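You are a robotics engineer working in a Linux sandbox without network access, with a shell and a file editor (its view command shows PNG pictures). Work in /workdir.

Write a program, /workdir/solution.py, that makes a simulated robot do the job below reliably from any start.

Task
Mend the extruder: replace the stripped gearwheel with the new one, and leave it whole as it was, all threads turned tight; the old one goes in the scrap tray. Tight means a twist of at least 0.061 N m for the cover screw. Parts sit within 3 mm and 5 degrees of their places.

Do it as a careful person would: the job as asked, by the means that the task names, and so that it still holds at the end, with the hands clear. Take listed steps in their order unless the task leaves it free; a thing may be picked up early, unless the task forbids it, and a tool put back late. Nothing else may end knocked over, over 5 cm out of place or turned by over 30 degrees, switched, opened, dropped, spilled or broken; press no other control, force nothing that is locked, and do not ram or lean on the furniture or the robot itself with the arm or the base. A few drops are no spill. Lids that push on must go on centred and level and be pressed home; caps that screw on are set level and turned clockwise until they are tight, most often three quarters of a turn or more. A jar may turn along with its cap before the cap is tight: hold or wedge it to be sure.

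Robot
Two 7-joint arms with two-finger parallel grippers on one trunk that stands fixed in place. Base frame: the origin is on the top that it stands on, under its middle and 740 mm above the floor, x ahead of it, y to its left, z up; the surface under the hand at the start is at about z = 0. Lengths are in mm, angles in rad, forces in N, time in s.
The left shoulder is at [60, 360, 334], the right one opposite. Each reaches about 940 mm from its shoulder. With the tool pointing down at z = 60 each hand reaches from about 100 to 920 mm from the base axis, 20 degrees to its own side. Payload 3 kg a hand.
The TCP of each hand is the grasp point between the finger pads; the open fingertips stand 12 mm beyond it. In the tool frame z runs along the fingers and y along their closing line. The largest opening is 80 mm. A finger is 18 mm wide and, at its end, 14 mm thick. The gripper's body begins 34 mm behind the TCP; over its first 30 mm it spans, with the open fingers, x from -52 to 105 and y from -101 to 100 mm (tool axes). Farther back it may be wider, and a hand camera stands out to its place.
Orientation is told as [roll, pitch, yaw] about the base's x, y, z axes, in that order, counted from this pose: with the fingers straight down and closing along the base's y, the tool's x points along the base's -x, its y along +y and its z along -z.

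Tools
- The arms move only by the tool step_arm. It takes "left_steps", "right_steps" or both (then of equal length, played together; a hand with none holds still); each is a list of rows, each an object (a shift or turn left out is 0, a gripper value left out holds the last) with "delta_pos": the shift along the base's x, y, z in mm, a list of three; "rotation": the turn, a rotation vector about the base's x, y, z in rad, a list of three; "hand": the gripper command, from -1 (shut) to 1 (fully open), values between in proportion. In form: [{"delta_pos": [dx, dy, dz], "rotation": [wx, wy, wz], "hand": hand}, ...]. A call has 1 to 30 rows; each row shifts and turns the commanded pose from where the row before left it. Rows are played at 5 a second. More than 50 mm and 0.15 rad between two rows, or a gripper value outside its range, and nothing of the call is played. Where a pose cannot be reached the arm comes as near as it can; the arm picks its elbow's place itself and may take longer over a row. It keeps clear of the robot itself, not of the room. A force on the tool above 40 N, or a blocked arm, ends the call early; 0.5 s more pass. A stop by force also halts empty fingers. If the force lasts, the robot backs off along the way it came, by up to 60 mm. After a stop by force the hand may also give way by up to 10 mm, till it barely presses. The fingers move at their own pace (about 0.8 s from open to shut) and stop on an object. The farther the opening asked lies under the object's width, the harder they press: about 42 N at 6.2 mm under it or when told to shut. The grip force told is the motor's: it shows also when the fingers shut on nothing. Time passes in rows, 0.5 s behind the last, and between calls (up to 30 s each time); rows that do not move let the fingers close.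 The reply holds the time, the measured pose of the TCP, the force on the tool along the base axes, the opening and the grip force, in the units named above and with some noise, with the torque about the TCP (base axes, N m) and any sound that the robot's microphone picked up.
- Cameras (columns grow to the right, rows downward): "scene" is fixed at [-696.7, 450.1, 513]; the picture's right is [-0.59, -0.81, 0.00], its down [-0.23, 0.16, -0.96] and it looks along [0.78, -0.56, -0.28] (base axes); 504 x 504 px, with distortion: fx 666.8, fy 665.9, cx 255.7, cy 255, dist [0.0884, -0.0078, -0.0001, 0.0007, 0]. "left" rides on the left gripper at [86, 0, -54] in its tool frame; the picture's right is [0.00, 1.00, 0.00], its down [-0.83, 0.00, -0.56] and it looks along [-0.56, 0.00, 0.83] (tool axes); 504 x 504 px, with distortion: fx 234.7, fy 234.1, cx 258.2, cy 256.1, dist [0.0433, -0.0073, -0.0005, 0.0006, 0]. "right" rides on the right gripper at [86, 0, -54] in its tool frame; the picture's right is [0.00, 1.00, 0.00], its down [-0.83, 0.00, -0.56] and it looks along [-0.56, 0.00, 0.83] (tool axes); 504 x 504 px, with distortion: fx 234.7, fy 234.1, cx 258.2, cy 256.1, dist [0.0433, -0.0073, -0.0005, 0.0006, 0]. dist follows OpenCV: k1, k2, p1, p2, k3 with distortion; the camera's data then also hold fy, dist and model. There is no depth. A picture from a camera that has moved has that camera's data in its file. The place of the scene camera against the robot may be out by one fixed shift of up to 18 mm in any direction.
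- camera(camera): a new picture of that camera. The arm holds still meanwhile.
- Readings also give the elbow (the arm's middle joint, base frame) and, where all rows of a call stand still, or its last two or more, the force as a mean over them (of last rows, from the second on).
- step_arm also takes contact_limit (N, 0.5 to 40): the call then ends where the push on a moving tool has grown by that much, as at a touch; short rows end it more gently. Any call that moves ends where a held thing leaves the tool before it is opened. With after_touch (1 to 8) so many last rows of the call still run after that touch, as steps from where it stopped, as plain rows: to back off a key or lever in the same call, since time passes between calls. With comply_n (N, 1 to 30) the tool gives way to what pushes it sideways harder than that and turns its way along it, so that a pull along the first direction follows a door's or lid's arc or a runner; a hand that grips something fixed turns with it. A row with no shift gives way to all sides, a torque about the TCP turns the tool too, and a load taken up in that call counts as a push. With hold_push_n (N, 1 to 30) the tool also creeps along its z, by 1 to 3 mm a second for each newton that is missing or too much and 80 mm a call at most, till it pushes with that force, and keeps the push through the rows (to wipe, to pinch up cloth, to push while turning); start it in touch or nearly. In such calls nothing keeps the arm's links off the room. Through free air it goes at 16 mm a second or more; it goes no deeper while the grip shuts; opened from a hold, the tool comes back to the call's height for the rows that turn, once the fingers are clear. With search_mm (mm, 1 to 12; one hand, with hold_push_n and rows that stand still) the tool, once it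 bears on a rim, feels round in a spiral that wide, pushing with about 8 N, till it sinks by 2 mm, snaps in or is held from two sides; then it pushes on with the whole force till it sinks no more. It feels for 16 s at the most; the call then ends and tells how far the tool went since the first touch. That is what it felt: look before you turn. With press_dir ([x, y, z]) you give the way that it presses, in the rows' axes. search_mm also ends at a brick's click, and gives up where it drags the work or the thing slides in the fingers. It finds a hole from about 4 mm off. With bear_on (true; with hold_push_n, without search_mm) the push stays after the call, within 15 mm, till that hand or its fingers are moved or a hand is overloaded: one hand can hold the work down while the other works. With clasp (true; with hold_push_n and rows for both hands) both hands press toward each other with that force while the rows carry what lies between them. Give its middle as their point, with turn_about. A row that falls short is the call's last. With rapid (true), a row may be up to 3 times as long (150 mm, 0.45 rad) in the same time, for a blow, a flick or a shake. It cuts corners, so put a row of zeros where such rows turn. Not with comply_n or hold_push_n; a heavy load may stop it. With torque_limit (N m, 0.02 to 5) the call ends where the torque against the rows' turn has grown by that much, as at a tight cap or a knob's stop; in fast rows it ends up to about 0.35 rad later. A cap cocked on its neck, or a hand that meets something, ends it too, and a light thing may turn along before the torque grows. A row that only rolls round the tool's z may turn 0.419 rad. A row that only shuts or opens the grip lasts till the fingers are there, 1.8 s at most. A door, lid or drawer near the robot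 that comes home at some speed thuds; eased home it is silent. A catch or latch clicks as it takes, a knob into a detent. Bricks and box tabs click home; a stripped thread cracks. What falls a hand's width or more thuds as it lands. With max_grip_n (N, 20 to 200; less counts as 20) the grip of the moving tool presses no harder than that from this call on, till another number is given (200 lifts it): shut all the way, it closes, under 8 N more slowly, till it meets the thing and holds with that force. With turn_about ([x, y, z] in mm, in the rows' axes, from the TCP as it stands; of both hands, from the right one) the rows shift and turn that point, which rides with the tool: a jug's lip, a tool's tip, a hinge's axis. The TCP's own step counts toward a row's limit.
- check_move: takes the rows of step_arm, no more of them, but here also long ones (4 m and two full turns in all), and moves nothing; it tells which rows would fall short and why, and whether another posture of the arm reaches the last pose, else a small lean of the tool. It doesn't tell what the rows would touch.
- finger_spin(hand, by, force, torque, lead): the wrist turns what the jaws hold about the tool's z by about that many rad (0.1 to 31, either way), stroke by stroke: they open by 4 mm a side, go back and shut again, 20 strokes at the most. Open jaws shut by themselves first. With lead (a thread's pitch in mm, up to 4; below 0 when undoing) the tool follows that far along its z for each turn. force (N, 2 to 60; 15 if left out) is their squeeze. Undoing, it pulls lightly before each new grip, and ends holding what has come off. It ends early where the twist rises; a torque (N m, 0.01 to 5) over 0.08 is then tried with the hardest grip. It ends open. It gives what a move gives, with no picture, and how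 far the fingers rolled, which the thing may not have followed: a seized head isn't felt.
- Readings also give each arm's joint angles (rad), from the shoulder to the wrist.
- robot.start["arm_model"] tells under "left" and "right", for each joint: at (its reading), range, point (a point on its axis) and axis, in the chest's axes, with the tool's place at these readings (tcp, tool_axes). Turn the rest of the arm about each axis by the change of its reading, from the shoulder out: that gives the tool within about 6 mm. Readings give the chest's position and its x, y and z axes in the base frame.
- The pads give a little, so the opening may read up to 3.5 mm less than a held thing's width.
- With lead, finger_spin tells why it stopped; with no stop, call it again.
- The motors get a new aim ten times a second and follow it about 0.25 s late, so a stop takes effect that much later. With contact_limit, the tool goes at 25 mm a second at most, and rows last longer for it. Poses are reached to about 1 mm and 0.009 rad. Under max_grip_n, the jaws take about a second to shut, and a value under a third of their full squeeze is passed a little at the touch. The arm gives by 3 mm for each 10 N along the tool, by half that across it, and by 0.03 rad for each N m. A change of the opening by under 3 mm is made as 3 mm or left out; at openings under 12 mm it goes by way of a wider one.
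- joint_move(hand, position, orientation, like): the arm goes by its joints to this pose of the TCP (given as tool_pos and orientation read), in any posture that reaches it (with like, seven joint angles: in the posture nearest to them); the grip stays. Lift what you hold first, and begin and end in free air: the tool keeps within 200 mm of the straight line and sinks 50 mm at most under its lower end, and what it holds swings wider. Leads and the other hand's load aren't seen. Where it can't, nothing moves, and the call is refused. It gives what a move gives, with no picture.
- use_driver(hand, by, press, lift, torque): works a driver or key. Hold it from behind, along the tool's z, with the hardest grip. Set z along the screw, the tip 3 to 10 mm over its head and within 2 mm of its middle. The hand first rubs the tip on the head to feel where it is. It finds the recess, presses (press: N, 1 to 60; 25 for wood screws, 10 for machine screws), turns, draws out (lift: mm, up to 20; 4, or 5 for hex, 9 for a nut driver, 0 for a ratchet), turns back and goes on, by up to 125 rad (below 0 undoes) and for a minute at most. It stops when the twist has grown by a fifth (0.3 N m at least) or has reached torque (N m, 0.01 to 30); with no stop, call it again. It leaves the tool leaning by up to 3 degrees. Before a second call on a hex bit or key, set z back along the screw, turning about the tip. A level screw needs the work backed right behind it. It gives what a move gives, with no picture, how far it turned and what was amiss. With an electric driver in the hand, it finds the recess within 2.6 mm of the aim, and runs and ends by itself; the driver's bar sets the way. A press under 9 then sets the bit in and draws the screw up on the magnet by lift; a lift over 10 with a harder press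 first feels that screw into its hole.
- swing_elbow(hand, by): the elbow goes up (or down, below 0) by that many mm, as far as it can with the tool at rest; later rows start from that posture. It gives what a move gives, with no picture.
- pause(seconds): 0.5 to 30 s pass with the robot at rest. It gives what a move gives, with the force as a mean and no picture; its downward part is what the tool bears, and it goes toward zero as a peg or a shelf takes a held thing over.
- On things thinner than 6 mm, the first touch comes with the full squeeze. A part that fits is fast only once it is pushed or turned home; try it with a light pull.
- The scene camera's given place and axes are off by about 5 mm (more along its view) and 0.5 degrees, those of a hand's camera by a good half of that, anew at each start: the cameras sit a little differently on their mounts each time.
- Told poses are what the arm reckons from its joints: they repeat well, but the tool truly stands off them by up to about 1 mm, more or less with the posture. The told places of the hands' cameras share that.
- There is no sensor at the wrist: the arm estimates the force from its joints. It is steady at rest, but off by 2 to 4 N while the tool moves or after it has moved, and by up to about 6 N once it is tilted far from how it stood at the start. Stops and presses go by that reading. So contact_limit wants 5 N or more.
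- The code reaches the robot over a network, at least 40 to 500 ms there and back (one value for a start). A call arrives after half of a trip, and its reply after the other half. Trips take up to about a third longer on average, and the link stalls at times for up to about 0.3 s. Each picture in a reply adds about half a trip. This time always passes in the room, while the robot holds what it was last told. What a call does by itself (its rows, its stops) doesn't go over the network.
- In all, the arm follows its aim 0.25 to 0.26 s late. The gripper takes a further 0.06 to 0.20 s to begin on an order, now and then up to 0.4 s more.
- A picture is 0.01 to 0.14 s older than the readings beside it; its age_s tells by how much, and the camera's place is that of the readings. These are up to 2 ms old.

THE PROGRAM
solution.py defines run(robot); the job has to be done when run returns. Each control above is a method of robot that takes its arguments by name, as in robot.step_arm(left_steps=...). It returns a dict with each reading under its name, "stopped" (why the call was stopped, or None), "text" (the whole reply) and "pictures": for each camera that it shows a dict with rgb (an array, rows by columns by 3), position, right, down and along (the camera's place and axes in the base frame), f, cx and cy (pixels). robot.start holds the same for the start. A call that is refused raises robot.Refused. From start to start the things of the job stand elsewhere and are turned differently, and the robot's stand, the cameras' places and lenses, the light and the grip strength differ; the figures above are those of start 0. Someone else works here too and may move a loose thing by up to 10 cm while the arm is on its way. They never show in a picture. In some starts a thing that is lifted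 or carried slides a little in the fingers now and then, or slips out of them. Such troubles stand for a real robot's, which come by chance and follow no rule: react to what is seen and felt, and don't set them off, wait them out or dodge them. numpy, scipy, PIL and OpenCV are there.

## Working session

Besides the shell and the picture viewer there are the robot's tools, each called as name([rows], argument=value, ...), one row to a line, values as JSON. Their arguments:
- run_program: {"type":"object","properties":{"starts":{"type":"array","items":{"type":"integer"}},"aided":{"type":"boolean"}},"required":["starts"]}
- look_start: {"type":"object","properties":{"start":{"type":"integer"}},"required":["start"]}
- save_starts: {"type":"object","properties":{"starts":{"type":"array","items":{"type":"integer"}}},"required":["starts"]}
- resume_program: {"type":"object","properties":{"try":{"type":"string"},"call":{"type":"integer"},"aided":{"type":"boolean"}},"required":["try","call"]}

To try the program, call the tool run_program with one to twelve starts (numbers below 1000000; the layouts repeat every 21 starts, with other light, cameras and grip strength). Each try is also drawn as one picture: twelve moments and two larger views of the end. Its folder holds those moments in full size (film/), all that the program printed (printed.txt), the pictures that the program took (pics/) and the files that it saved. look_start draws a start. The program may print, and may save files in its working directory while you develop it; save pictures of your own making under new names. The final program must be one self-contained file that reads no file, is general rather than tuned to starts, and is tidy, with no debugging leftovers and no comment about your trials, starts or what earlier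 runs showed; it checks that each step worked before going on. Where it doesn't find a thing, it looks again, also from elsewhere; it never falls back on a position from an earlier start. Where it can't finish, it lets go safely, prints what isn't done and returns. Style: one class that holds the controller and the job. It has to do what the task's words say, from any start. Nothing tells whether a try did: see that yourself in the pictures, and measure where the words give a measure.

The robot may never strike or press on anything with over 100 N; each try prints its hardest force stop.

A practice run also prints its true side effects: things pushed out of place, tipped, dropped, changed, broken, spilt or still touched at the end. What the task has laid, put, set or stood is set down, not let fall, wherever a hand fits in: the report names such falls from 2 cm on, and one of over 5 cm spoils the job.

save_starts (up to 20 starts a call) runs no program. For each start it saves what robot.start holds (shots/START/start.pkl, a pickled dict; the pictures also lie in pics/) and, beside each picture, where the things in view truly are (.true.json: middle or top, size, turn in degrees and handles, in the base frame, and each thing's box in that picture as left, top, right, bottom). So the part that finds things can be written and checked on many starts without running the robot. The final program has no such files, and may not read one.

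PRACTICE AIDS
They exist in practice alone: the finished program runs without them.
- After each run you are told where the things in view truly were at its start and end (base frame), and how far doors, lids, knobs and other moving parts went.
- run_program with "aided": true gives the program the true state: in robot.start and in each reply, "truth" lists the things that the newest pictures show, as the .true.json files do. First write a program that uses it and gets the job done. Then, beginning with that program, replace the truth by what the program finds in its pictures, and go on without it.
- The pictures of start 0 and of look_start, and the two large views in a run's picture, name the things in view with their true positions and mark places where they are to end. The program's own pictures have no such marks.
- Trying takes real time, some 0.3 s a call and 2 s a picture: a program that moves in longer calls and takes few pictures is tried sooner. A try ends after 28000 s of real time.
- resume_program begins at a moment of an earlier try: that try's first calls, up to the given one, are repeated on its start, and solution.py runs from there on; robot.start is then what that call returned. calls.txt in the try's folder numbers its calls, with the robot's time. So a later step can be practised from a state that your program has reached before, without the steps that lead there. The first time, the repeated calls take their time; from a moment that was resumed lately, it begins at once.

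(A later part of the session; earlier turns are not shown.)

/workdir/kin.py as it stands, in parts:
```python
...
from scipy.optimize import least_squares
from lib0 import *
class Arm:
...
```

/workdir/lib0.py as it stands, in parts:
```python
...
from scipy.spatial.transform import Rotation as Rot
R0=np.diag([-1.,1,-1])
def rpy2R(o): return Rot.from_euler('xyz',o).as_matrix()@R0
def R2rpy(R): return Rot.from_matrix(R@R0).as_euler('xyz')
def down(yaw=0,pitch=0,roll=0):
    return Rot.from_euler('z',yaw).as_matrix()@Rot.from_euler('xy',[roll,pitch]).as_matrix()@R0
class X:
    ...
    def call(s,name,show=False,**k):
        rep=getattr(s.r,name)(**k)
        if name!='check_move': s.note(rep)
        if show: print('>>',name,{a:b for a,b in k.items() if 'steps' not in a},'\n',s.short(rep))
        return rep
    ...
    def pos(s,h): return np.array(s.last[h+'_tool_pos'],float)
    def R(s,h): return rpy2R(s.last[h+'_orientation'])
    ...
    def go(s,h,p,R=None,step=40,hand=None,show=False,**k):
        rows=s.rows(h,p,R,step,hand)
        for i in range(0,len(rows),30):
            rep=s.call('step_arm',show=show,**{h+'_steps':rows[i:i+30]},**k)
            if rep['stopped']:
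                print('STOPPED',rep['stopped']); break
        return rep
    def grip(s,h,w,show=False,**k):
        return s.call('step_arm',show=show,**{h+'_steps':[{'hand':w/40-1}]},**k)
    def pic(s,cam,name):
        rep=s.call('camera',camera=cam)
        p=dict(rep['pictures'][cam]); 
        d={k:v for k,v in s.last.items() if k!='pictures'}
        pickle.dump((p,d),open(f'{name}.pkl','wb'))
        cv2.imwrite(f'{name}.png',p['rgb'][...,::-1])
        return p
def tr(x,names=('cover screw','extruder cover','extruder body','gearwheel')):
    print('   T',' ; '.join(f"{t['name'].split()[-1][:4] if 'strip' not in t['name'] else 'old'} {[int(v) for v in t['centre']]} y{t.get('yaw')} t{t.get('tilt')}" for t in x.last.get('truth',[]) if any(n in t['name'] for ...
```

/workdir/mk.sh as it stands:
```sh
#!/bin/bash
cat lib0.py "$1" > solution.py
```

```bash
cd /workdir; cat runs/009_start2/log.txt
```

```text
(253, -378, 90) 0 {'stopped': None, 'text': 'left hand would fall short: row 1, 2 (row 1: the arm would meet the other arm; short by 9.0 mm and 0.0 rad; no clear posture reaches the last pose from here; it does with the tool turned by [-0.192, 0.192, 0.0] rad about the base axes)', 'left hand would fall short': 'row 1, 2 (row 1: the arm would meet the other arm; short by 9.0 mm and 0.0 rad; no clear posture reaches the last pose from here; it does with the tool turned by [-0.192, 0.192, 0.0] rad about the base axes)'} 1.532850742340088
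(253, -432, 90) 0 {'stopped': None, 'text': 'left hand would fall short: row 1, 2 (row 1: the arm would meet the other arm; short by 32.0 mm and 0.0 rad; no clear posture reaches the last pose from here)', 'left hand would fall short': 'row 1, 2 (row 1: the arm would meet the other arm; short by 32.0 mm and 0.0 rad; no clear posture reaches the last pose from here)'} 2.1529359817504883
(39, -180, 35) 0 {'stopped': None, 'text': 'left hand would fall short: row 1, 2 (row 1: the arm would meet the other arm; short by 82.0 mm and 0.0 rad; no clear posture reaches the last pose from here; it does with the tool turned by [-0.524, 0.0, 0.0] rad about the base axes)', 'left hand would fall short': 'row 1, 2 (row 1: the arm would meet the other arm; short by 82.0 mm and 0.0 rad; no clear posture reaches the last pose from here; it does with the tool turned by [-0.524, 0.0, 0.0] rad about the base axes)'} 2.7908895015716553
(39, -180, 35) -1.5 {'stopped': None, 'text': 'left hand would fall short: row 1, 2 (row 1: the arm would meet the other arm; short by 83.0 mm and 0.419 rad; another posture of the arm reaches the last pose)', 'left hand would fall short': 'row 1, 2 (row 1: the arm would meet the other arm; short by 83.0 mm and 0.419 rad; another posture of the arm reaches the last pose)'} 3.4411087036132812
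(137, -228, 35) -0.7 {'stopped': None, 'text': 'left hand would fall short: row 1, 2 (row 1: the arm would meet the other arm; short by 37.0 mm and 0.105 rad; no clear posture reaches the last pose from here)', 'left hand would fall short': 'row 1, 2 (row 1: the arm would meet the other arm; short by 37.0 mm and 0.105 rad; no clear posture reaches the last pose from here)'} 4.060481309890747
(253, -378, 90) 0 {'stopped': None, 'text': "right hand would fall short: row 1, 2 (row 1: the arm would meet the robot's body; short by 165.0 mm and 0.314 rad; no clear posture reaches the last pose from here; it does with the tool turned by [0.0, 0.262, 0.0] rad about the base axes)", 'right hand would fall short': "row 1, 2 (row 1: the arm would meet the robot's body; short by 165.0 mm and 0.314 rad; no clear posture reaches the last pose from here; it does with the tool turned by [0.0, 0.262, 0.0] rad about the base axes)"} 4.874267816543579
(253, -432, 90) 0 {'stopped': None, 'text': "right hand would fall short: row 1, 2 (row 1: the arm would meet the robot's body; short by 114.0 mm and 0.227 rad; another posture of the arm reaches the last pose)", 'right hand would fall short': "row 1, 2 (row 1: the arm would meet the robot's body; short by 114.0 mm and 0.227 rad; another posture of the arm reaches the last pose)"} 5.575085163116455
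```

```bash
cd /workdir; python3 - <<'E'
s=open('/workdir/lib0.py').read()
s=s.replace("R0=np.diag","import builtins\n_LOG=open('log.txt','w')\ndef print(*a,**k):\n    k.pop('file',None); builtins.print(*a,file=_LOG,flush=True)\nR0=np.diag",1)
s+='''
def park(x):
    p=x.pos('right'); q=x.pos('left')
    x.call('step_arm',right_steps=[{'delta_pos':[0,0,(450-p[2])/5]}]*5,left_steps=[{'delta_pos':[0,0,(380-q[2])/5]}]*5)
    x.go('right',[200,-820,450],down(-1.0),step=48)
def roll(x,h,a,dz=0,hand=None,extra=0,step=0.41,**k):
    # a: turn about base z
    n=int(np.ceil(abs(a)/step)); 
    z=x.R(h)[:,2]
    rows=[{'rotation':[0,0,a/n],'delta_pos':[0,0,dz/n]} for i in range(n)]
    return x.call('step_arm',**{h+'_steps':rows+[{}]*extra},**k)
def look(x,name=None):
    if name: x.pic('left',name)
    else: x.call('camera',camera='left')
    tr(x)
'''
open('/workdir/lib0.py','w').write(s)
s=open('/workdir/kin.py').read()
s=s.replace("from lib0 import *","R0=np.diag([-1.,1,-1])\ndef rpy2R(o): return Rot.from_euler('xyz',o).as_matrix()@R0\ndef down(yaw=0,pitch=0,roll=0):\n    return Rot.from_euler('z',yaw).as_matrix()@Rot.from_euler('xy',[roll,pitch]).as_matrix()@R0")
open('/workdir/kin.py','w').write(s)
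E
cat > e7.py <<'E'
import time
def run(robot):
    x=X(robot); h='left'
    park(x)
    x.go(h,[280,-178,330],down())
    x.go(h,[253,-178,130],down(-1.0),hand=-0.5)
    x.go(h,[253,-178,91.5],down(-1.0),show=True); look(x)
    x.call('finger_spin',show=True,hand=h,by=-1.0,force=20,lead=-0.8); look(x)
    for T in [0.03,0.061,0.08,0.1,0.15,0.25]:
        x.call('finger_spin',show=True,hand=h,by=2.0,force=20,lead=0.8,torque=T); look(x)
E
./mk.sh e7.py
```

```text
(no output)
```

run_program(starts=[6], aided=true)

```text
start 6: the program ran to its end; ended at 110 s after 20 calls; force stops 0; side effects: none; picture: runs/010_start6/film.png
truly, at the start (base frame, mm): gearwheel middle [318.0, -357.0, 16.0], turned 18.0 degrees; extruder cover middle [253.0, -205.0, 70.0], turned -90.0 degrees; cover screw middle [253.0, -178.0, 75.0], turned -90.0 degrees; cover screw middle [253.0, -232.0, 75.0], turned -90.0 degrees; stripped gearwheel middle [253.0, -210.0, 62.0], turned -90.0 degrees; scrap top [248.0, -55.0, 4.0], turned -90.0 degrees; red hex driver middle [270.0, -441.0, 78.0], turned -88.0 degrees; blue hex driver middle [363.0, 90.0, 83.0], turned -90.0 degrees; extruder leaflet middle [478.0, -230.0, 133.0], turned -84.0 degrees; tool stand middle [235.0, -396.0, 23.0], turned -88.0 degrees; purple knob middle [225.0, -551.0, 10.0], turned -75.0 degrees; fan grille middle [258.0, 105.0, 16.0], turned -90.0 degrees; scrap tray middle [248.0, -55.0, 13.0], turned -90.0 degrees; front cowl middle [345.0, 205.0, 15.0], turned -90.0 degrees; extruder body middle [253.0, -205.0, 37.0], turned -90.0 degrees; print head leaflet middle [532.0, 335.0, 133.0], turned -90.0 degrees
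truly, at the end (base frame, mm): extruder cover middle [253.0, -204.0, 70.0], turned -90.0 degrees; cover screw middle [253.0, -177.0, 75.0], turned -116.0 degrees; cover screw middle [253.0, -231.0, 75.0], turned -90.0 degrees; stripped gearwheel middle [253.0, -209.0, 62.0], turned -90.0 degrees; scrap top [248.0, -55.0, 4.0], turned -90.0 degrees; extruder body middle [253.0, -204.0, 37.0], turned -90.0 degrees; scrap tray middle [248.0, -55.0, 13.0], turned -90.0 degrees; extruder leaflet middle [478.0, -230.0, 133.0], turned -84.0 degrees; tool stand middle [235.0, -396.0, 23.0], turned -88.0 degrees; red hex driver middle [270.0, -441.0, 78.0], turned -88.0 degrees; blue hex driver middle [363.0, 90.0, 83.0], turned -90.0 degrees; fan grille middle [258.0, 105.0, 16.0], turned -90.0 degrees; cowl screw middle [253.0, 179.0, 17.0], turned -90.0 degrees; purple knob middle [225.0, -551.0, 10.0], turned -75.0 degrees; front cowl middle [345.0, 205.0, 15.0], turned -90.0 degrees
```

```bash
cd /workdir; cat runs/010_start6/log.txt | sed 's/contact_force[^|]*| //; s/gripper_width/w/'
```

```text
>> step_arm {} 
 t: 9.6 | tool_pos: [252.9, -178.5, 91.9] | orientation: [-0.002, 0.002, -0.995] | torque: [-0.03, -0.03, 0.1] | w: 20.2 | grasp_force: 0.1
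   T gear [318, -357, 16] y18.0 t0 ; cove [253, -205, 70] y-90.0 t0 ; scre [253, -178, 75] y-90.0 t0 ; scre [253, -232, 75] y-90.0 t0 ; old [253, -210, 62] y-90.0 t0 ; body [253, -205, 37] y-90.0 t0
>> finger_spin {'hand': 'left', 'by': -1.0, 'force': 20, 'lead': -0.8} 
 t: 16.4 | tool_pos: [253.1, -177.7, 92.4] | orientation: [-0.001, -0.002, 0.007] | mean force: [-0.4, -1.11, 1.65] | torque: [0.07, -0.04, 0.0] | w: 13.5 | grasp_force: 0.0 | fingers rolled: -0.995 | strokes: 1
   T gear [318, -357, 16] y18.0 t0 ; cove [253, -205, 70] y-90.0 t0 ; scre [253, -178, 76] y-31.0 t0 ; scre [253, -232, 75] y-90.0 t0 ; old [253, -210, 62] y-90.0 t0 ; body [253, -205, 37] y-90.0 t0
>> finger_spin {'hand': 'left', 'by': 2.0, 'force': 20, 'lead': 0.8, 'torque': 0.03} 
 t: 30.1 | tool_pos: [252.5, -177.4, 92.6] | orientation: [-0.002, 0.002, -0.377] | mean force: [-0.22, 0.5, 0.73] | torque: [-0.12, -0.05, 0.0] | w: 12.9 | grasp_force: 0.1 | fingers rolled: 0.75 | strokes: 2 | stopped: the twist at the wrist rose to the torque asked for
   T gear [318, -357, 16] y18.0 t0 ; cove [253, -205, 70] y-90.0 t0 ; scre [253, -178, 75] y-95.0 t0 ; scre [253, -232, 75] y-90.0 t0 ; old [253, -210, 62] y-90.0 t0 ; body [253, -205, 37] y-90.0 t0
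>> finger_spin {'hand': 'left', 'by': 2.0, 'force': 20, 'lead': 0.8, 'torque': 0.061} 
 t: 46.5 | tool_pos: [253.2, -177.6, 92.8] | orientation: [0.0, 0.0, -1.384] | mean force: [0.01, -1.2, 1.85] | torque: [-0.03, 0.08, 0.03] | w: 14.3 | grasp_force: 0.0 | fingers rolled: 1.466 | strokes: 2 | stopped: the twist at the wrist rose to the torque asked for
   T gear [318, -357, 16] y18.0 t0 ; cove [253, -205, 70] y-90.0 t0 ; scre [253, -178, 75] y-108.0 t0 ; scre [253, -232, 75] y-90.0 t0 ; old [253, -210, 62] y-90.0 t0 ; body [253, -205, 37] y-90.0 t0
>> finger_spin {'hand': 'left', 'by': 2.0, 'force': 20, 'lead': 0.8, 'torque': 0.08} 
 t: 58.2 | tool_pos: [253.2, -177.5, 92.6] | orientation: [0.0, 0.0, -1.456] | mean force: [-0.01, 0.01, 1.49] | torque: [-0.09, 0.15, -0.01] | w: 13.3 | grasp_force: 0.0 | fingers rolled: 0.035 | strokes: 2 | stopped: the twist at the wrist rose to the torque asked for
   T gear [318, -357, 16] y18.0 t0 ; cove [253, -205, 70] y-90.0 t0 ; scre [253, -178, 75] y-111.0 t0 ; scre [253, -232, 75] y-90.0 t0 ; old [253, -210, 62] y-90.0 t0 ; body [253, -205, 37] y-90.0 t0
>> finger_spin {'hand': 'left', 'by': 2.0, 'force': 20, 'lead': 0.8, 'torque': 0.1} 
 t: 79.9 | tool_pos: [253.5, -177.4, 92.4] | orientation: [0.0, 0.001, -2.637] | mean force: [0.12, 0.63, 1.48] | torque: [-0.18, 0.06, 0.15] | w: 13.4 | grasp_force: 0.0 | fingers rolled: 1.117 | strokes: 4 | stopped: the twist at the wrist rose to the torque asked for
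   T gear [318, -357, 16] y18.0 t0 ; cove [253, -205, 70] y-90.0 t0 ; scre [253, -178, 75] y-115.0 t0 ; scre [253, -232, 75] y-90.0 t0 ; old [253, -210, 62] y-90.0 t0 ; body [253, -205, 37] y-90.0 t0
>> finger_spin {'hand': 'left', 'by': 2.0, 'force': 20, 'lead': 0.8, 'torque': 0.15} 
 t: 88.6 | tool_pos: [253.2, -176.6, 92.5] | orientation: [0.0, -0.001, 1.641] | mean force: [-1.14, -0.92, -0.76] | torque: [0.09, -0.13, -0.04] | w: 13.4 | grasp_force: 0.1 | fingers rolled: 2.007 | strokes: 2
   T gear [318, -357, 16] y18.0 t0 ; cove [253, -204, 70] y-90.0 t0 ; scre [253, -177, 75] y-115.0 t0 ; scre [253, -231, 75] y-90.0 t0 ; old [253, -209, 62] y-90.0 t0 ; body [253, -204, 37] y-90.0 t0
>> finger_spin {'hand': 'left', 'by': 2.0, 'force': 20, 'lead': 0.8, 'torque': 0.25} 
 t: 109.6 | tool_pos: [254.0, -177.3, 92.4] | orientation: [-0.004, 0.001, 1.761] | mean force: [-0.73, 0.44, 1.12] | torque: [-0.01, -0.06, -0.01] | w: 13.5 | grasp_force: 0.0 | fingers rolled: 2.007 | strokes: 3
   T gear [318, -357, 16] y18.0 t0 ; cove [253, -204, 70] y-90.0 t0 ; scre [253, -177, 75] y-116.0 t0 ; scre [253, -231, 75] y-90.0 t0 ; old [253, -209, 62] y-90.0 t0 ; body [253, -204, 37] y-90.0 t0
```

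```bash
cd /workdir; cat > e8.py <<'E'
import time
def tz(x,h,n=3):
    v=[]
    for i in range(n):
        r=x.call('pause',seconds=0.5); v.append(r[h+'_torque'][2])
    return v
def run(robot):
    x=X(robot); h='left'
    park(x)
    x.go(h,[280,-178,330],down())
    x.go(h,[253,-178,105],down(-1.0),hand=-1)
    x.go(h,[253,-178,100],down(-1.0))
    for z in [96,95.5,95,94.5,94,93.5,93]:
        x.call('step_arm',left_steps=[{'delta_pos':[0,0,z-(100 if z==96 else z+0.5)]},{},{},{}]); print('head',z,x.pos(h),x.last['left_mean force'])
    x.go(h,[253,-178,100],down(-1.0)); x.grip(h,16)
    x.go(h,[253,-178,93],down(-1.0))
    for k in range(8):
        x.call('step_arm',left_steps=[{'delta_pos':[0,0,-0.5]},{},{},{}]); print('cover',x.pos(h),x.last['left_mean force'])
    x.go(h,[253,-178,91.6],down(-1.0),show=True)
    for k,(F,a) in enumerate([(20,-0.1),(20,-0.1),(20,-0.1),(20,-0.6),(25,-0.6),(200,-0.6),(200,0.2),(200,0.2)]):
        x.call('step_arm',left_steps=[{'hand':-1},{},{}],max_grip_n=F)
        t0=tz(x,h,1)
        r=roll(x,h,a,step=0.1); print('F',F,'a',a,'w',r['left_gripper_width'],r['left_grasp_force'],'before',t0,'end',r['left_torque'][2],'held',tz(x,h))
        x.grip(h,16); print('   open',tz(x,h)); look(x)
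    x.go(h,[253,-178,110],down(-1.0),hand=0.5)
    x.go(h,[253,-205,110],down(-1.57))
    x.go(h,[253,-205,84],down(-1.57),show=True); x.grip(h,0,show=True); look(x,'gripcover')
    print(tz(x,h))
    roll(x,h,0.1,step=0.03,show=True); print(tz(x,h)); look(x)
    roll(x,h,-0.1,step=0.03,show=True); print(tz(x,h)); look(x)
    x.go(h,x.pos(h)+[0,0,6],step=2); x.call('pause',seconds=1,show=True); look(x)
    x.go(h,x.pos(h)+[0,0,-6],step=2); x.grip(h,60); x.call('pause',seconds=1,show=True)
E
./mk.sh e8.py
```

```text
(no output)
```

run_program(starts=[6], aided=true)

```text
start 6: the program ran to its end; ended at 174 s after 136 calls; force stops 0; side effects: none; picture: runs/011_start6/film.png
truly, at the start (base frame, mm): gearwheel middle [318.0, -357.0, 16.0], turned 18.0 degrees; extruder cover middle [253.0, -205.0, 70.0], turned -90.0 degrees; cover screw middle [253.0, -178.0, 75.0], turned -90.0 degrees; cover screw middle [253.0, -232.0, 75.0], turned -90.0 degrees; stripped gearwheel middle [253.0, -210.0, 62.0], turned -90.0 degrees; scrap top [248.0, -55.0, 4.0], turned -90.0 degrees; red hex driver middle [270.0, -441.0, 78.0], turned -88.0 degrees; blue hex driver middle [363.0, 90.0, 83.0], turned -90.0 degrees; extruder leaflet middle [478.0, -230.0, 133.0], turned -84.0 degrees; tool stand middle [235.0, -396.0, 23.0], turned -88.0 degrees; purple knob middle [225.0, -551.0, 10.0], turned -75.0 degrees; fan grille middle [258.0, 105.0, 16.0], turned -90.0 degrees; scrap tray middle [248.0, -55.0, 13.0], turned -90.0 degrees; front cowl middle [345.0, 205.0, 15.0], turned -90.0 degrees; extruder body middle [253.0, -205.0, 37.0], turned -90.0 degrees; print head leaflet middle [532.0, 335.0, 133.0], turned -90.0 degrees
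truly, at the end (base frame, mm): gearwheel middle [318.0, -357.0, 16.0], turned 18.0 degrees; extruder cover middle [253.0, -205.0, 70.0], turned -90.0 degrees; cover screw middle [253.0, -178.0, 75.0], turned -81.0 degrees; cover screw middle [253.0, -232.0, 75.0], turned -90.0 degrees; stripped gearwheel middle [253.0, -209.0, 62.0], turned -90.0 degrees; scrap top [248.0, -55.0, 4.0], turned -90.0 degrees; extruder body middle [253.0, -205.0, 37.0], turned -90.0 degrees; scrap tray middle [248.0, -55.0, 13.0], turned -90.0 degrees; tool stand middle [235.0, -396.0, 23.0], turned -88.0 degrees; extruder leaflet middle [478.0, -230.0, 133.0], turned -84.0 degrees; red hex driver middle [270.0, -441.0, 78.0], turned -88.0 degrees; blue hex driver middle [363.0, 90.0, 83.0], turned -90.0 degrees; fan grille middle [258.0, 105.0, 16.0], turned -90.0 degrees; purple knob middle [225.0, -551.0, 10.0], turned -75.0 degrees; cowl screw middle [253.0, 179.0, 17.0], turned -90.0 degrees; brown mailer left inner wall middle [95.0, -568.0, 2.0], turned to 0.0 degrees (shut 90.0, open 0.0)
truly, parts that move: brown mailer left inner wall turns from 90 (shut) to 0 (open) degrees: 0 at the start, 0 to 0 on the way, 0 at the end
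```

```bash
cd /workdir; cat runs/011_start6/log.txt | sed 's/gripper_width/w/; s/gear .318[^;]*; //; s/; old[^;]*;/;/'
```

```text
head 96 [ 252.9 -178.2   95.9] [-0.56, -0.21, 1.41]
head 95.5 [ 252.9 -178.2   95.9] [-0.56, -0.34, 1.44]
head 95 [ 253.  -178.3   95.4] [-0.88, -0.4, 2.65]
head 94.5 [ 252.9 -178.2   95.4] [-0.77, -0.61, 2.87]
head 94 [ 252.6 -178.4   95.3] [-1.01, -0.31, 4.18]
head 93.5 [ 252.7 -178.5   95.3] [-1.22, 0.67, 6.53]
head 93 [ 252.8 -178.9   95.3] [-1.1, -0.28, 6.19]
cover [ 253.2 -178.    92.7] [-1.39, -0.24, 2.39]
cover [ 253.  -177.9   91.6] [-1.3, -0.1, 2.61]
cover [ 253.1 -177.9   91.6] [-1.26, -0.12, 2.65]
cover [ 253.3 -177.8   90.5] [-1.17, -0.28, 2.69]
cover [ 253.3 -177.8   90.5] [-1.19, -0.28, 2.71]
cover [ 253.3 -177.9   90.3] [-1.43, 0.02, 4.89]
cover [ 253.3 -177.9   90.3] [-1.18, -0.48, 5.29]
cover [ 253.3 -177.9   90.3] [-1.41, -0.07, 5.95]
>> step_arm {} 
 t: 37.9 | tool_pos: [253.3, -177.7, 90.3] | orientation: [0.0, 0.002, -0.993] | contact_force: [-1.1, -0.7, 3.2] | torque: [-0.02, -0.22, -0.05] | w: 16.0 | grasp_force: 0.1
F 20 a -0.1 w 6.8 26.2 before [-0.06] end 0.06 held [0.04, 0.05, 0.05]
   open [0.05, 0.05, 0.04]
   T cove [253, -205, 70] y-90.0 t0 ; scre [253, -178, 75] y-93.0 t0 ; scre [253, -232, 75] y-90.0 t0 ; body [253, -205, 37] y-90.0 t0
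F 20 a -0.1 w 6.8 27.5 before [0.05] end 0.02 held [0.04, 0.03, 0.03]
   open [0.02, 0.03, 0.02]
   T cove [253, -205, 70] y-90.0 t0 ; scre [253, -178, 75] y-97.0 t0 ; scre [253, -232, 75] y-90.0 t0 ; body [253, -205, 37] y-90.0 t0
F 20 a -0.1 w 6.8 27.9 before [0.05] end -0.02 held [0.0, 0.01, 0.01]
   open [-0.02, -0.02, -0.02]
   T cove [253, -204, 70] y-90.0 t0 ; scre [253, -177, 75] y-100.0 t0 ; scre [253, -231, 75] y-90.0 t0 ; body [253, -204, 37] y-90.0 t0
F 20 a -0.6 w 7.4 19.7 before [0.03] end -0.06 held [-0.05, -0.06, -0.05]
   open [-0.05, -0.04, -0.03]
   T cove [253, -204, 70] y-90.0 t0 ; scre [253, -177, 75] y-102.0 t0 ; scre [253, -231, 75] y-90.0 t0 ; body [253, -204, 37] y-90.0 t0
F 25 a -0.6 w 7.1 26.5 before [-0.06] end 0.06 held [0.05, 0.05, 0.06]
   open [-0.03, -0.02, -0.02]
   T cove [253, -204, 70] y-90.0 t0 ; scre [253, -177, 75] y-102.0 t0 ; scre [253, -231, 75] y-90.0 t0 ; body [253, -204, 37] y-90.0 t0
F 200 a -0.6 w 7.1 32.1 before [-0.05] end 0.05 held [0.06, 0.07, 0.07]
   open [0.06, 0.05, 0.06]
   T cove [253, -204, 70] y-90.0 t0 ; scre [253, -177, 75] y-105.0 t0 ; scre [253, -231, 75] y-90.0 t0 ; body [253, -204, 37] y-90.0 t0
F 200 a 0.2 w 7.1 31.9 before [-0.02] end -0.03 held [-0.02, -0.02, -0.03]
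   open [0.0, 0.0, 0.0]
   T cove [253, -205, 70] y-90.0 t0 ; scre [253, -178, 75] y-93.0 t0 ; scre [253, -232, 75] y-90.0 t0 ; body [253, -205, 37] y-90.0 t0
F 200 a 0.2 w 7.1 31.9 before [-0.01] end 0.06 held [0.06, 0.06, 0.06]
   open [-0.01, -0.01, 0.0]
   T cove [253, -205, 70] y-90.0 t0 ; scre [253, -178, 75] y-81.0 t0 ; scre [253, -232, 75] y-90.0 t0 ; body [253, -205, 37] y-90.0 t0
>> step_arm {} 
 t: 149.1 | tool_pos: [252.6, -205.4, 83.9] | orientation: [0.009, -0.004, -1.571] | contact_force: [1.0, 1.1, 3.3] | torque: [-0.2, 0.18, 0.05] | w: 60.1 | grasp_force: 0.0
>> step_arm {} 
 t: 151.0 | tool_pos: [253.1, -205.1, 83.4] | orientation: [0.009, -0.004, -1.569] | contact_force: [0.6, 2.1, 4.7] | mean force: [0.86, 0.94, 3.27] | torque: [0.07, 0.17, 0.06] | w: 39.3 | grasp_force: 31.5
   T cove [253, -204, 70] y-90.0 t0 ; scre [253, -177, 75] y-81.0 t0 ; scre [253, -231, 75] y-90.0 t0 ; body [253, -204, 37] y-90.0 t0
[0.08, 0.09, 0.06]
>> step_arm {} 
 t: 156.6 | tool_pos: [253.1, -205.2, 83.5] | orientation: [0.007, -0.003, -1.469] | contact_force: [0.8, -1.7, 2.3] | torque: [0.06, -0.03, -0.12] | w: 39.4 | grasp_force: 32.2
[-0.12, -0.13, -0.09]
   T cove [253, -204, 70] y-85.0 t0 ; scre [250, -177, 76] y-76.0 t0 ; scre [255, -231, 75] y-85.0 t0 ; body [253, -204, 37] y-85.0 t0
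>> step_arm {} 
 t: 161.9 | tool_pos: [252.7, -205.3, 83.5] | orientation: [0.007, -0.002, -1.566] | contact_force: [-1.7, 2.4, 1.7] | torque: [-0.28, -0.04, 0.06] | w: 39.3 | grasp_force: 32.0
[-0.05, -0.04, -0.05]
   T cove [253, -204, 70] y-90.0 t0 ; scre [253, -177, 75] y-81.0 t0 ; scre [253, -231, 75] y-90.0 t0 ; body [253, -204, 37] y-90.0 t0
>> pause {'seconds': 1} 
 t: 168.8 | tool_pos: [253.0, -204.7, 86.7] | orientation: [0.005, -0.002, -1.569] | contact_force: [0.0, -0.4, -8.7] | mean force: [0.03, -0.34, -8.73] | torque: [0.08, 0.02, -0.08] | w: 39.3 | grasp_force: 31.7
   T cove [253, -204, 73] y-90.0 t0 ; scre [253, -177, 79] y-81.0 t0 ; scre [253, -231, 79] y-90.0 t0 ; body [253, -204, 40] y-90.0 t0
>> pause {'seconds': 1} 
 t: 174.2 | tool_pos: [253.5, -205.4, 83.5] | orientation: [0.005, -0.004, -1.569] | contact_force: [-0.9, -0.3, 2.0] | mean force: [-0.92, -0.3, 1.96] | torque: [-0.1, -0.1, 0.01] | w: 60.3 | grasp_force: 0.0
```

```bash
cd /workdir; cat > e9.py <<'E'
import time
def syaw(x):
    x.call('camera',camera='left')
    s=[t for t in x.last['truth'] if t['name']=='cover screw']; b=[t for t in x.last['truth'] if t['name']=='extruder cover'][0]
    s=max(s,key=lambda t:t['centre'][1]); return s['yaw']-b['yaw'],b['centre'][:2]
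def yaw(x): return x.last['left_orientation'][2]
def run(robot):
    x=X(robot); h='left'
    park(x)
    x.go(h,[280,-178,330],down())
    x.go(h,[253,-178,105],down(-0.5),hand=-0.6)
    for T in [0.02,0.03,0.05]:
        roll(x,h,-0.1,step=0.03); y=yaw(x)
        r=roll(x,h,-0.6,step=0.02,torque_limit=T); print('air',T,round(yaw(x)-y,3),r['stopped'])
    for z,T in [(91.5,0.03),(91.5,0.05),(91.5,0.07),(91.5,0.1),(91.5,None),(92.5,None),(93.5,None),(93.5,0.1)]:
        x.go(h,[253,-178,100],down(-1.5)); x.go(h,[253,-178,z],down(-1.5),step=3)
        x.call('step_arm',left_steps=[{'hand':-1},{}])
        roll(x,h,0.8,step=0.2); roll(x,h,-0.15,step=0.05); y=yaw(x); s0=syaw(x)
        if T: r=roll(x,h,-0.9,step=0.03,torque_limit=T)
        else: r=roll(x,h,-1.6,step=0.1)
        print('z',z,x.pos(h)[2],'T',T,'rolled',round(np.degrees(yaw(x)-y)),'from',s0,'to',syaw(x),'w',r['left_gripper_width'],r['left_grasp_force'],'tz',r['left_torque'][2],r['stopped'])
        x.grip(h,16)
    x.go(h,[253,-178,100],down(-1.5)); x.go(h,[253,-178,91.5],down(-1.5),step=3)
    x.call('finger_spin',show=True,hand=h,by=2.0,force=60,lead=0.8,torque=0.2); print(syaw(x))
E
./mk.sh e9.py
```

```text
(no output)
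```

run_program(starts=[6,27,48,69], aided=true)

```text
start 6: the program crashed; ended at 25 s after 17 calls; force stops 0; side effects: ex screw1 is still touched; picture: runs/012_start6/film.png
truly, at the start (base frame, mm): gearwheel middle [318.0, -357.0, 16.0], turned 18.0 degrees; extruder cover middle [253.0, -205.0, 70.0], turned -90.0 degrees; cover screw middle [253.0, -178.0, 75.0], turned -90.0 degrees; cover screw middle [253.0, -232.0, 75.0], turned -90.0 degrees; stripped gearwheel middle [253.0, -210.0, 62.0], turned -90.0 degrees; scrap top [248.0, -55.0, 4.0], turned -90.0 degrees; red hex driver middle [270.0, -441.0, 78.0], turned -88.0 degrees; blue hex driver middle [363.0, 90.0, 83.0], turned -90.0 degrees; extruder leaflet middle [478.0, -230.0, 133.0], turned -84.0 degrees; tool stand middle [235.0, -396.0, 23.0], turned -88.0 degrees; purple knob middle [225.0, -551.0, 10.0], turned -75.0 degrees; fan grille middle [258.0, 105.0, 16.0], turned -90.0 degrees; scrap tray middle [248.0, -55.0, 13.0], turned -90.0 degrees; front cowl middle [345.0, 205.0, 15.0], turned -90.0 degrees; extruder body middle [253.0, -205.0, 37.0], turned -90.0 degrees; print head leaflet middle [532.0, 335.0, 133.0], turned -90.0 degrees
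truly, at the end (base frame, mm): extruder cover middle [253.0, -205.0, 70.0], turned -90.0 degrees; cover screw middle [253.0, -178.0, 76.0], turned -68.0 degrees; cover screw middle [253.0, -232.0, 75.0], turned -90.0 degrees; stripped gearwheel middle [253.0, -210.0, 62.0], turned -90.0 degrees; scrap top [248.0, -55.0, 4.0], turned -90.0 degrees; extruder body middle [253.0, -205.0, 37.0], turned -90.0 degrees; scrap tray middle [248.0, -55.0, 13.0], turned -90.0 degrees; extruder leaflet middle [478.0, -230.0, 133.0], turned -84.0 degrees; tool stand middle [235.0, -396.0, 23.0], turned -88.0 degrees; red hex driver middle [270.0, -441.0, 78.0], turned -88.0 degrees; blue hex driver middle [363.0, 90.0, 83.0], turned -90.0 degrees; fan grille middle [258.0, 105.0, 16.0], turned -90.0 degrees; cowl screw middle [253.0, 179.0, 17.0], turned -90.0 degrees; purple knob middle [225.0, -551.0, 10.0], turned -75.0 degrees; front cowl middle [345.0, 205.0, 15.0], turned -90.0 degrees
Traceback (most recent call last):
  File "solution.py", line 90, in run
    if T: r=roll(x,h,-0.9,step=0.03,torque_limit=T)
            ~~~~^^^^^^^^^^^^^^^^^^^^^^^^^^^^^^^^^^^
  File "solution.py", line 67, in roll
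    return x.call('step_arm',**{h+'_steps':rows+[{}]*extra},**k)
           ~~~~~~^^^^^^^^^^^^^^^^^^^^^^^^^^^^^^^^^^^^^^^^^^^^^^^
  File "solution.py", line 23, in call
    rep=getattr(s.r,name)(**k)
Refused: the rows must be a list of 1 to 30 entries

start 27: the program crashed; ended at 34 s after 17 calls; force stops 0; side effects: ex screw1 is still touched; picture: runs/012_start27/film.png
truly, at the start (base frame, mm): gearwheel middle [318.0, -357.0, 16.0], turned 18.0 degrees; extruder cover middle [253.0, -205.0, 70.0], turned -90.0 degrees; cover screw middle [253.0, -178.0, 75.0], turned -90.0 degrees; cover screw middle [253.0, -232.0, 75.0], turned -90.0 degrees; scrap top [248.0, -55.0, 4.0], turned -90.0 degrees; extruder leaflet middle [478.0, -230.0, 133.0], turned -84.0 degrees; red hex driver middle [270.0, -441.0, 78.0], turned -88.0 degrees; blue hex driver middle [363.0, 90.0, 83.0], turned -90.0 degrees; mailer leaflet middle [554.0, -760.0, 133.0], turned -90.0 degrees; light switch rocker middle [734.0, -750.0, 453.0], turned to 7.0 degrees (shut -7.0, open 7.0); purple knob middle [225.0, -551.0, 10.0], turned -75.0 degrees; tool stand middle [235.0, -396.0, 23.0], turned -88.0 degrees; brown mailer left lid wing middle [276.0, -652.0, 2.0], turned to 0.0 degrees (shut 90.0, open 0.0); scrap tray middle [248.0, -55.0, 13.0], turned -90.0 degrees; print head leaflet middle [532.0, 335.0, 133.0], turned -90.0 degrees; brown mailer tuck flap middle [360.0, -760.0, 2.0], turned to -0.0 degrees (shut 90.0, open 0.0)
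truly, at the end (base frame, mm): extruder cover middle [253.0, -205.0, 70.0], turned -90.0 degrees; cover screw middle [253.0, -178.0, 76.0], turned -53.0 degrees; scrap top [248.0, -55.0, 4.0], turned -90.0 degrees; extruder body middle [253.0, -205.0, 37.0], turned -90.0 degrees; scrap tray middle [248.0, -55.0, 13.0], turned -90.0 degrees; extruder leaflet middle [478.0, -230.0, 133.0], turned -84.0 degrees; tool stand middle [235.0, -396.0, 23.0], turned -88.0 degrees; red hex driver middle [270.0, -441.0, 78.0], turned -88.0 degrees; blue hex driver middle [363.0, 90.0, 83.0], turned -90.0 degrees; fan grille middle [258.0, 105.0, 16.0], turned -90.0 degrees; purple knob middle [225.0, -551.0, 10.0], turned -75.0 degrees
truly, parts that move: light switch rocker turns from -7 (shut) to 7 (open) degrees: 7 at the start, 7 to 7 on the way, 7 at the end; brown mailer left lid wing turns from 90 (shut) to 0 (open) degrees: 0 at the start, 0 to 0 on the way, 0 at the end; brown mailer tuck flap turns from 90 (shut) to 0 (open) degrees: -0 at the start, -0 to -0 on the way, -0 at the end
Traceback (most recent call last):
  File "solution.py", line 90, in run
    if T: r=roll(x,h,-0.9,step=0.03,torque_limit=T)
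            ~~~~^^^^^^^^^^^^^^^^^^^^^^^^^^^^^^^^^^^
  File "solution.py", line 67, in roll
    return x.call('step_arm',**{h+'_steps':rows+[{}]*extra},**k)
           ~~~~~~^^^^^^^^^^^^^^^^^^^^^^^^^^^^^^^^^^^^^^^^^^^^^^^
  File "solution.py", line 23, in call
    rep=getattr(s.r,name)(**k)
Refused: the rows must be a list of 1 to 30 entries

start 48: the program crashed; ended at 26 s after 17 calls; force stops 0; side effects: ex screw1 is still touched; picture: runs/012_start48/film.png
truly, at the start (base frame, mm): gearwheel middle [318.0, -357.0, 16.0], turned 18.0 degrees; extruder cover middle [253.0, -205.0, 70.0], turned -90.0 degrees; cover screw middle [253.0, -178.0, 75.0], turned -90.0 degrees; cover screw middle [253.0, -232.0, 75.0], turned -90.0 degrees; stripped gearwheel middle [253.0, -210.0, 62.0], turned -90.0 degrees; scrap top [248.0, -55.0, 4.0], turned -90.0 degrees; red hex driver middle [270.0, -441.0, 78.0], turned -88.0 degrees; extruder leaflet middle [478.0, -230.0, 133.0], turned -84.0 degrees; purple knob middle [225.0, -551.0, 10.0], turned -75.0 degrees; blue hex driver middle [363.0, 90.0, 83.0], turned -90.0 degrees; brown mailer left lid wing middle [276.0, -652.0, 2.0], turned to 0.0 degrees (shut 90.0, open 0.0); tool stand middle [235.0, -396.0, 23.0], turned -88.0 degrees; brown mailer left back ear middle [184.0, -638.0, 2.0], turned to 0.0 degrees (shut 90.0, open 0.0); mailer leaflet middle [554.0, -760.0, 133.0], turned -90.0 degrees; brown mailer tuck flap middle [360.0, -760.0, 2.0], turned to -0.0 degrees (shut 90.0, open 0.0); brown mailer lid middle [275.0, -760.0, 2.0], turned to -0.0 degrees (shut 90.0, open 0.0)
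truly, at the end (base frame, mm): gearwheel middle [318.0, -357.0, 16.0], turned 18.0 degrees; extruder cover middle [253.0, -205.0, 70.0], turned -90.0 degrees; cover screw middle [253.0, -178.0, 76.0], turned -53.0 degrees; cover screw middle [253.0, -232.0, 75.0], turned -90.0 degrees; stripped gearwheel middle [253.0, -210.0, 62.0], turned -90.0 degrees; scrap top [248.0, -55.0, 4.0], turned -90.0 degrees; extruder body middle [253.0, -205.0, 37.0], turned -90.0 degrees; scrap tray middle [248.0, -55.0, 13.0], turned -90.0 degrees; extruder leaflet middle [478.0, -230.0, 133.0], turned -84.0 degrees; tool stand middle [235.0, -396.0, 23.0], turned -88.0 degrees; red hex driver middle [270.0, -441.0, 78.0], turned -88.0 degrees; blue hex driver middle [363.0, 90.0, 83.0], turned -90.0 degrees; fan grille middle [258.0, 105.0, 16.0], turned -90.0 degrees; purple knob middle [225.0, -551.0, 10.0], turned -75.0 degrees
truly, parts that move: brown mailer left lid wing turns from 90 (shut) to 0 (open) degrees: 0 at the start, 0 to 0 on the way, 0 at the end; brown mailer left back ear turns from 90 (shut) to 0 (open) degrees: 0 at the start, 0 to 0 on the way, 0 at the end; brown mailer tuck flap turns from 90 (shut) to 0 (open) degrees: -0 at the start, -0 to -0 on the way, -0 at the end; brown mailer lid turns from 90 (shut) to 0 (open) degrees: -0 at the start, -0 to -0 on the way, -0 at the end; light switch rocker turns from -7 (shut) to 7 (open) degrees: 7 at the start, 7 to 7 on the way, 7 at the end
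Traceback (most recent call last):
  File "solution.py", line 90, in run
    if T: r=roll(x,h,-0.9,step=0.03,torque_limit=T)
            ~~~~^^^^^^^^^^^^^^^^^^^^^^^^^^^^^^^^^^^
  File "solution.py", line 67, in roll
    return x.call('step_arm',**{h+'_steps':rows+[{}]*extra},**k)
           ~~~~~~^^^^^^^^^^^^^^^^^^^^^^^^^^^^^^^^^^^^^^^^^^^^^^^
  File "solution.py", line 23, in call
    rep=getattr(s.r,name)(**k)
Refused: the rows must be a list of 1 to 30 entries

start 69: the program crashed; ended at 27 s after 17 calls; force stops 0; side effects: ex screw1 is still touched; picture: runs/012_start69/film.png
truly, at the start (base frame, mm): gearwheel middle [318.0, -357.0, 16.0], turned 18.0 degrees; extruder cover middle [253.0, -205.0, 70.0], turned -90.0 degrees; cover screw middle [253.0, -178.0, 75.0], turned -90.0 degrees; cover screw middle [253.0, -232.0, 75.0], turned -90.0 degrees; stripped gearwheel middle [253.0, -210.0, 62.0], turned -90.0 degrees; scrap top [248.0, -55.0, 4.0], turned -90.0 degrees; extruder leaflet middle [478.0, -230.0, 133.0], turned -84.0 degrees; red hex driver middle [270.0, -441.0, 78.0], turned -88.0 degrees; mailer leaflet middle [554.0, -760.0, 133.0], turned -90.0 degrees; light switch rocker middle [734.0, -750.0, 453.0], turned to 7.0 degrees (shut -7.0, open 7.0); purple knob middle [225.0, -551.0, 10.0], turned -75.0 degrees; tool stand middle [235.0, -396.0, 23.0], turned -88.0 degrees; brown mailer left lid wing middle [276.0, -652.0, 2.0], turned to 0.0 degrees (shut 90.0, open 0.0); extruder body middle [253.0, -205.0, 37.0], turned -90.0 degrees; scrap tray middle [248.0, -55.0, 13.0], turned -90.0 degrees; brown mailer tuck flap middle [360.0, -760.0, 2.0], turned to -0.0 degrees (shut 90.0, open 0.0)
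truly, at the end (base frame, mm): gearwheel middle [318.0, -357.0, 16.0], turned 18.0 degrees; extruder cover middle [253.0, -205.0, 70.0], turned -90.0 degrees; cover screw middle [253.0, -178.0, 76.0], turned -53.0 degrees; cover screw middle [253.0, -232.0, 75.0], turned -90.0 degrees; stripped gearwheel middle [253.0, -210.0, 62.0], turned -90.0 degrees; scrap top [248.0, -55.0, 4.0], turned -90.0 degrees; extruder body middle [253.0, -205.0, 37.0], turned -90.0 degrees; scrap tray middle [248.0, -55.0, 13.0], turned -90.0 degrees; extruder leaflet middle [478.0, -230.0, 133.0], turned -84.0 degrees; tool stand middle [235.0, -396.0, 23.0], turned -88.0 degrees; red hex driver middle [270.0, -441.0, 78.0], turned -88.0 degrees; fan grille middle [258.0, 105.0, 16.0], turned -90.0 degrees; purple knob middle [225.0, -551.0, 10.0], turned -75.0 degrees
truly, parts that move: light switch rocker turns from -7 (shut) to 7 (open) degrees: 7 at the start, 7 to 7 on the way, 7 at the end; brown mailer left lid wing turns from 90 (shut) to 0 (open) degrees: 0 at the start, 0 to 0 on the way, 0 at the end; brown mailer tuck flap turns from 90 (shut) to 0 (open) degrees: -0 at the start, -0 to -0 on the way, -0 at the end
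Traceback (most recent call last):
  File "solution.py", line 90, in run
    if T: r=roll(x,h,-0.9,step=0.03,torque_limit=T)
            ~~~~^^^^^^^^^^^^^^^^^^^^^^^^^^^^^^^^^^^
  File "solution.py", line 67, in roll
    return x.call('step_arm',**{h+'_steps':rows+[{}]*extra},**k)
           ~~~~~~^^^^^^^^^^^^^^^^^^^^^^^^^^^^^^^^^^^^^^^^^^^^^^^
  File "solution.py", line 23, in call
    rep=getattr(s.r,name)(**k)
Refused: the rows must be a list of 1 to 30 entries
```

```bash
cd /workdir; for d in runs/012_*; do echo $d; cat $d/log.txt | cut -c1-330; done
```

```text
runs/012_start27
air 0.02 -0.604 None
air 0.03 -0.16 stopped in row 10 (left hand): the torque grew by the amount asked; the commanded pose is now the measured one
air 0.05 -0.062 stopped in row 5 (left hand): the torque grew by the amount asked; the commanded pose is now the measured one
runs/012_start48
air 0.02 -0.061 stopped in row 5 (left hand): the torque grew by the amount asked; the commanded pose is now the measured one
air 0.03 -0.1 stopped in row 7 (left hand): the torque grew by the amount asked; the commanded pose is now the measured one
air 0.05 -0.015 stopped in row 3 (left hand): the torque grew by the amount asked; the commanded pose is now the measured one
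runs/012_start6
air 0.02 -0.045 stopped in row 3 (left hand): the torque grew by the amount asked; the commanded pose is now the measured one
air 0.03 -0.011 stopped in row 2 (left hand): the torque grew by the amount asked; the commanded pose is now the measured one
air 0.05 -0.031 stopped in row 3 (left hand): the torque grew by the amount asked; the commanded pose is now the measured one
runs/012_start69
air 0.02 -0.449 stopped in row 24 (left hand): the torque grew by the amount asked; the commanded pose is now the measured one
air 0.03 -0.128 stopped in row 7 (left hand): the torque grew by the amount asked; the commanded pose is now the measured one
air 0.05 -0.022 stopped in row 3 (left hand): the torque grew by the amount asked; the commanded pose is now the measured one
```

```bash
cd /workdir; cat >> lib0.py <<'E'
def safe(f):
    def g(robot):
        try: f(robot)
        except Exception:
            import traceback; print(traceback.format_exc())
    return g
E
cat > e9.py <<'E'
import time
def syaw(x):
    x.call('camera',camera='left')
    s=[t for t in x.last['truth'] if t['name']=='cover screw']; b=[t for t in x.last['truth'] if t['name']=='extruder cover'][0]
    s=max(s,key=lambda t:t['centre'][1]); return s['yaw']-b['yaw']
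def yaw(x): return x.last['left_orientation'][2]
@safe
def run(robot):
    x=X(robot); h='left'
    park(x)
    x.go(h,[280,-178,330],down())
    x.go(h,[253,-178,105],down(-1.5),hand=-0.6)
    for z,sp in [(91.3,0.1),(92.5,0.1),(93.7,0.1),(92.5,0.4)]:
        x.go(h,[253,-178,100],down(-1.5)); x.go(h,[253,-178,z],down(-1.5),step=3)
        x.call('step_arm',left_steps=[{'hand':-1},{}])
        roll(x,h,0.7,step=0.2); s0=syaw(x); y=yaw(x)
        r=roll(x,h,-1.8,step=sp)
        print('z',z,x.pos(h)[2],'rolled',round(np.degrees(yaw(x)-y)),'from',s0,'to',syaw(x),'w',r['left_gripper_width'],r['left_grasp_force'],'tz',r['left_torque'][2],r['stopped'])
        x.grip(h,16)
    x.go(h,[253,-178,100],down(-1.5)); x.go(h,[253,-178,93.5],down(-1.5),step=3)
    r=x.call('step_arm',left_steps=[{'hand':-1},{},{},{}])
    out=[(r['left_tool_pos'][2],r['left_mean force'][2])]
    for k in range(7):
        r=x.call('step_arm',left_steps=[{'delta_pos':[0,0,-1.5]},{},{},{}]); out.append((r['left_tool_pos'][2],r['left_mean force'][2],r['left_gripper_width']))
        if r['stopped']: break
    print(out)
    x.go(h,[253,-178,92],down(-1.5),hand=-0.6)
    x.go(h,[253,-178,100],down(-1.5)); x.go(h,[253,-178,91.5],down(-1.5),step=3)
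    x.call('finger_spin',show=True,hand=h,by=2.0,force=60,lead=0.8,torque=0.2); print(syaw(x))
E
./mk.sh e9.py
```

```text
(no output)
```

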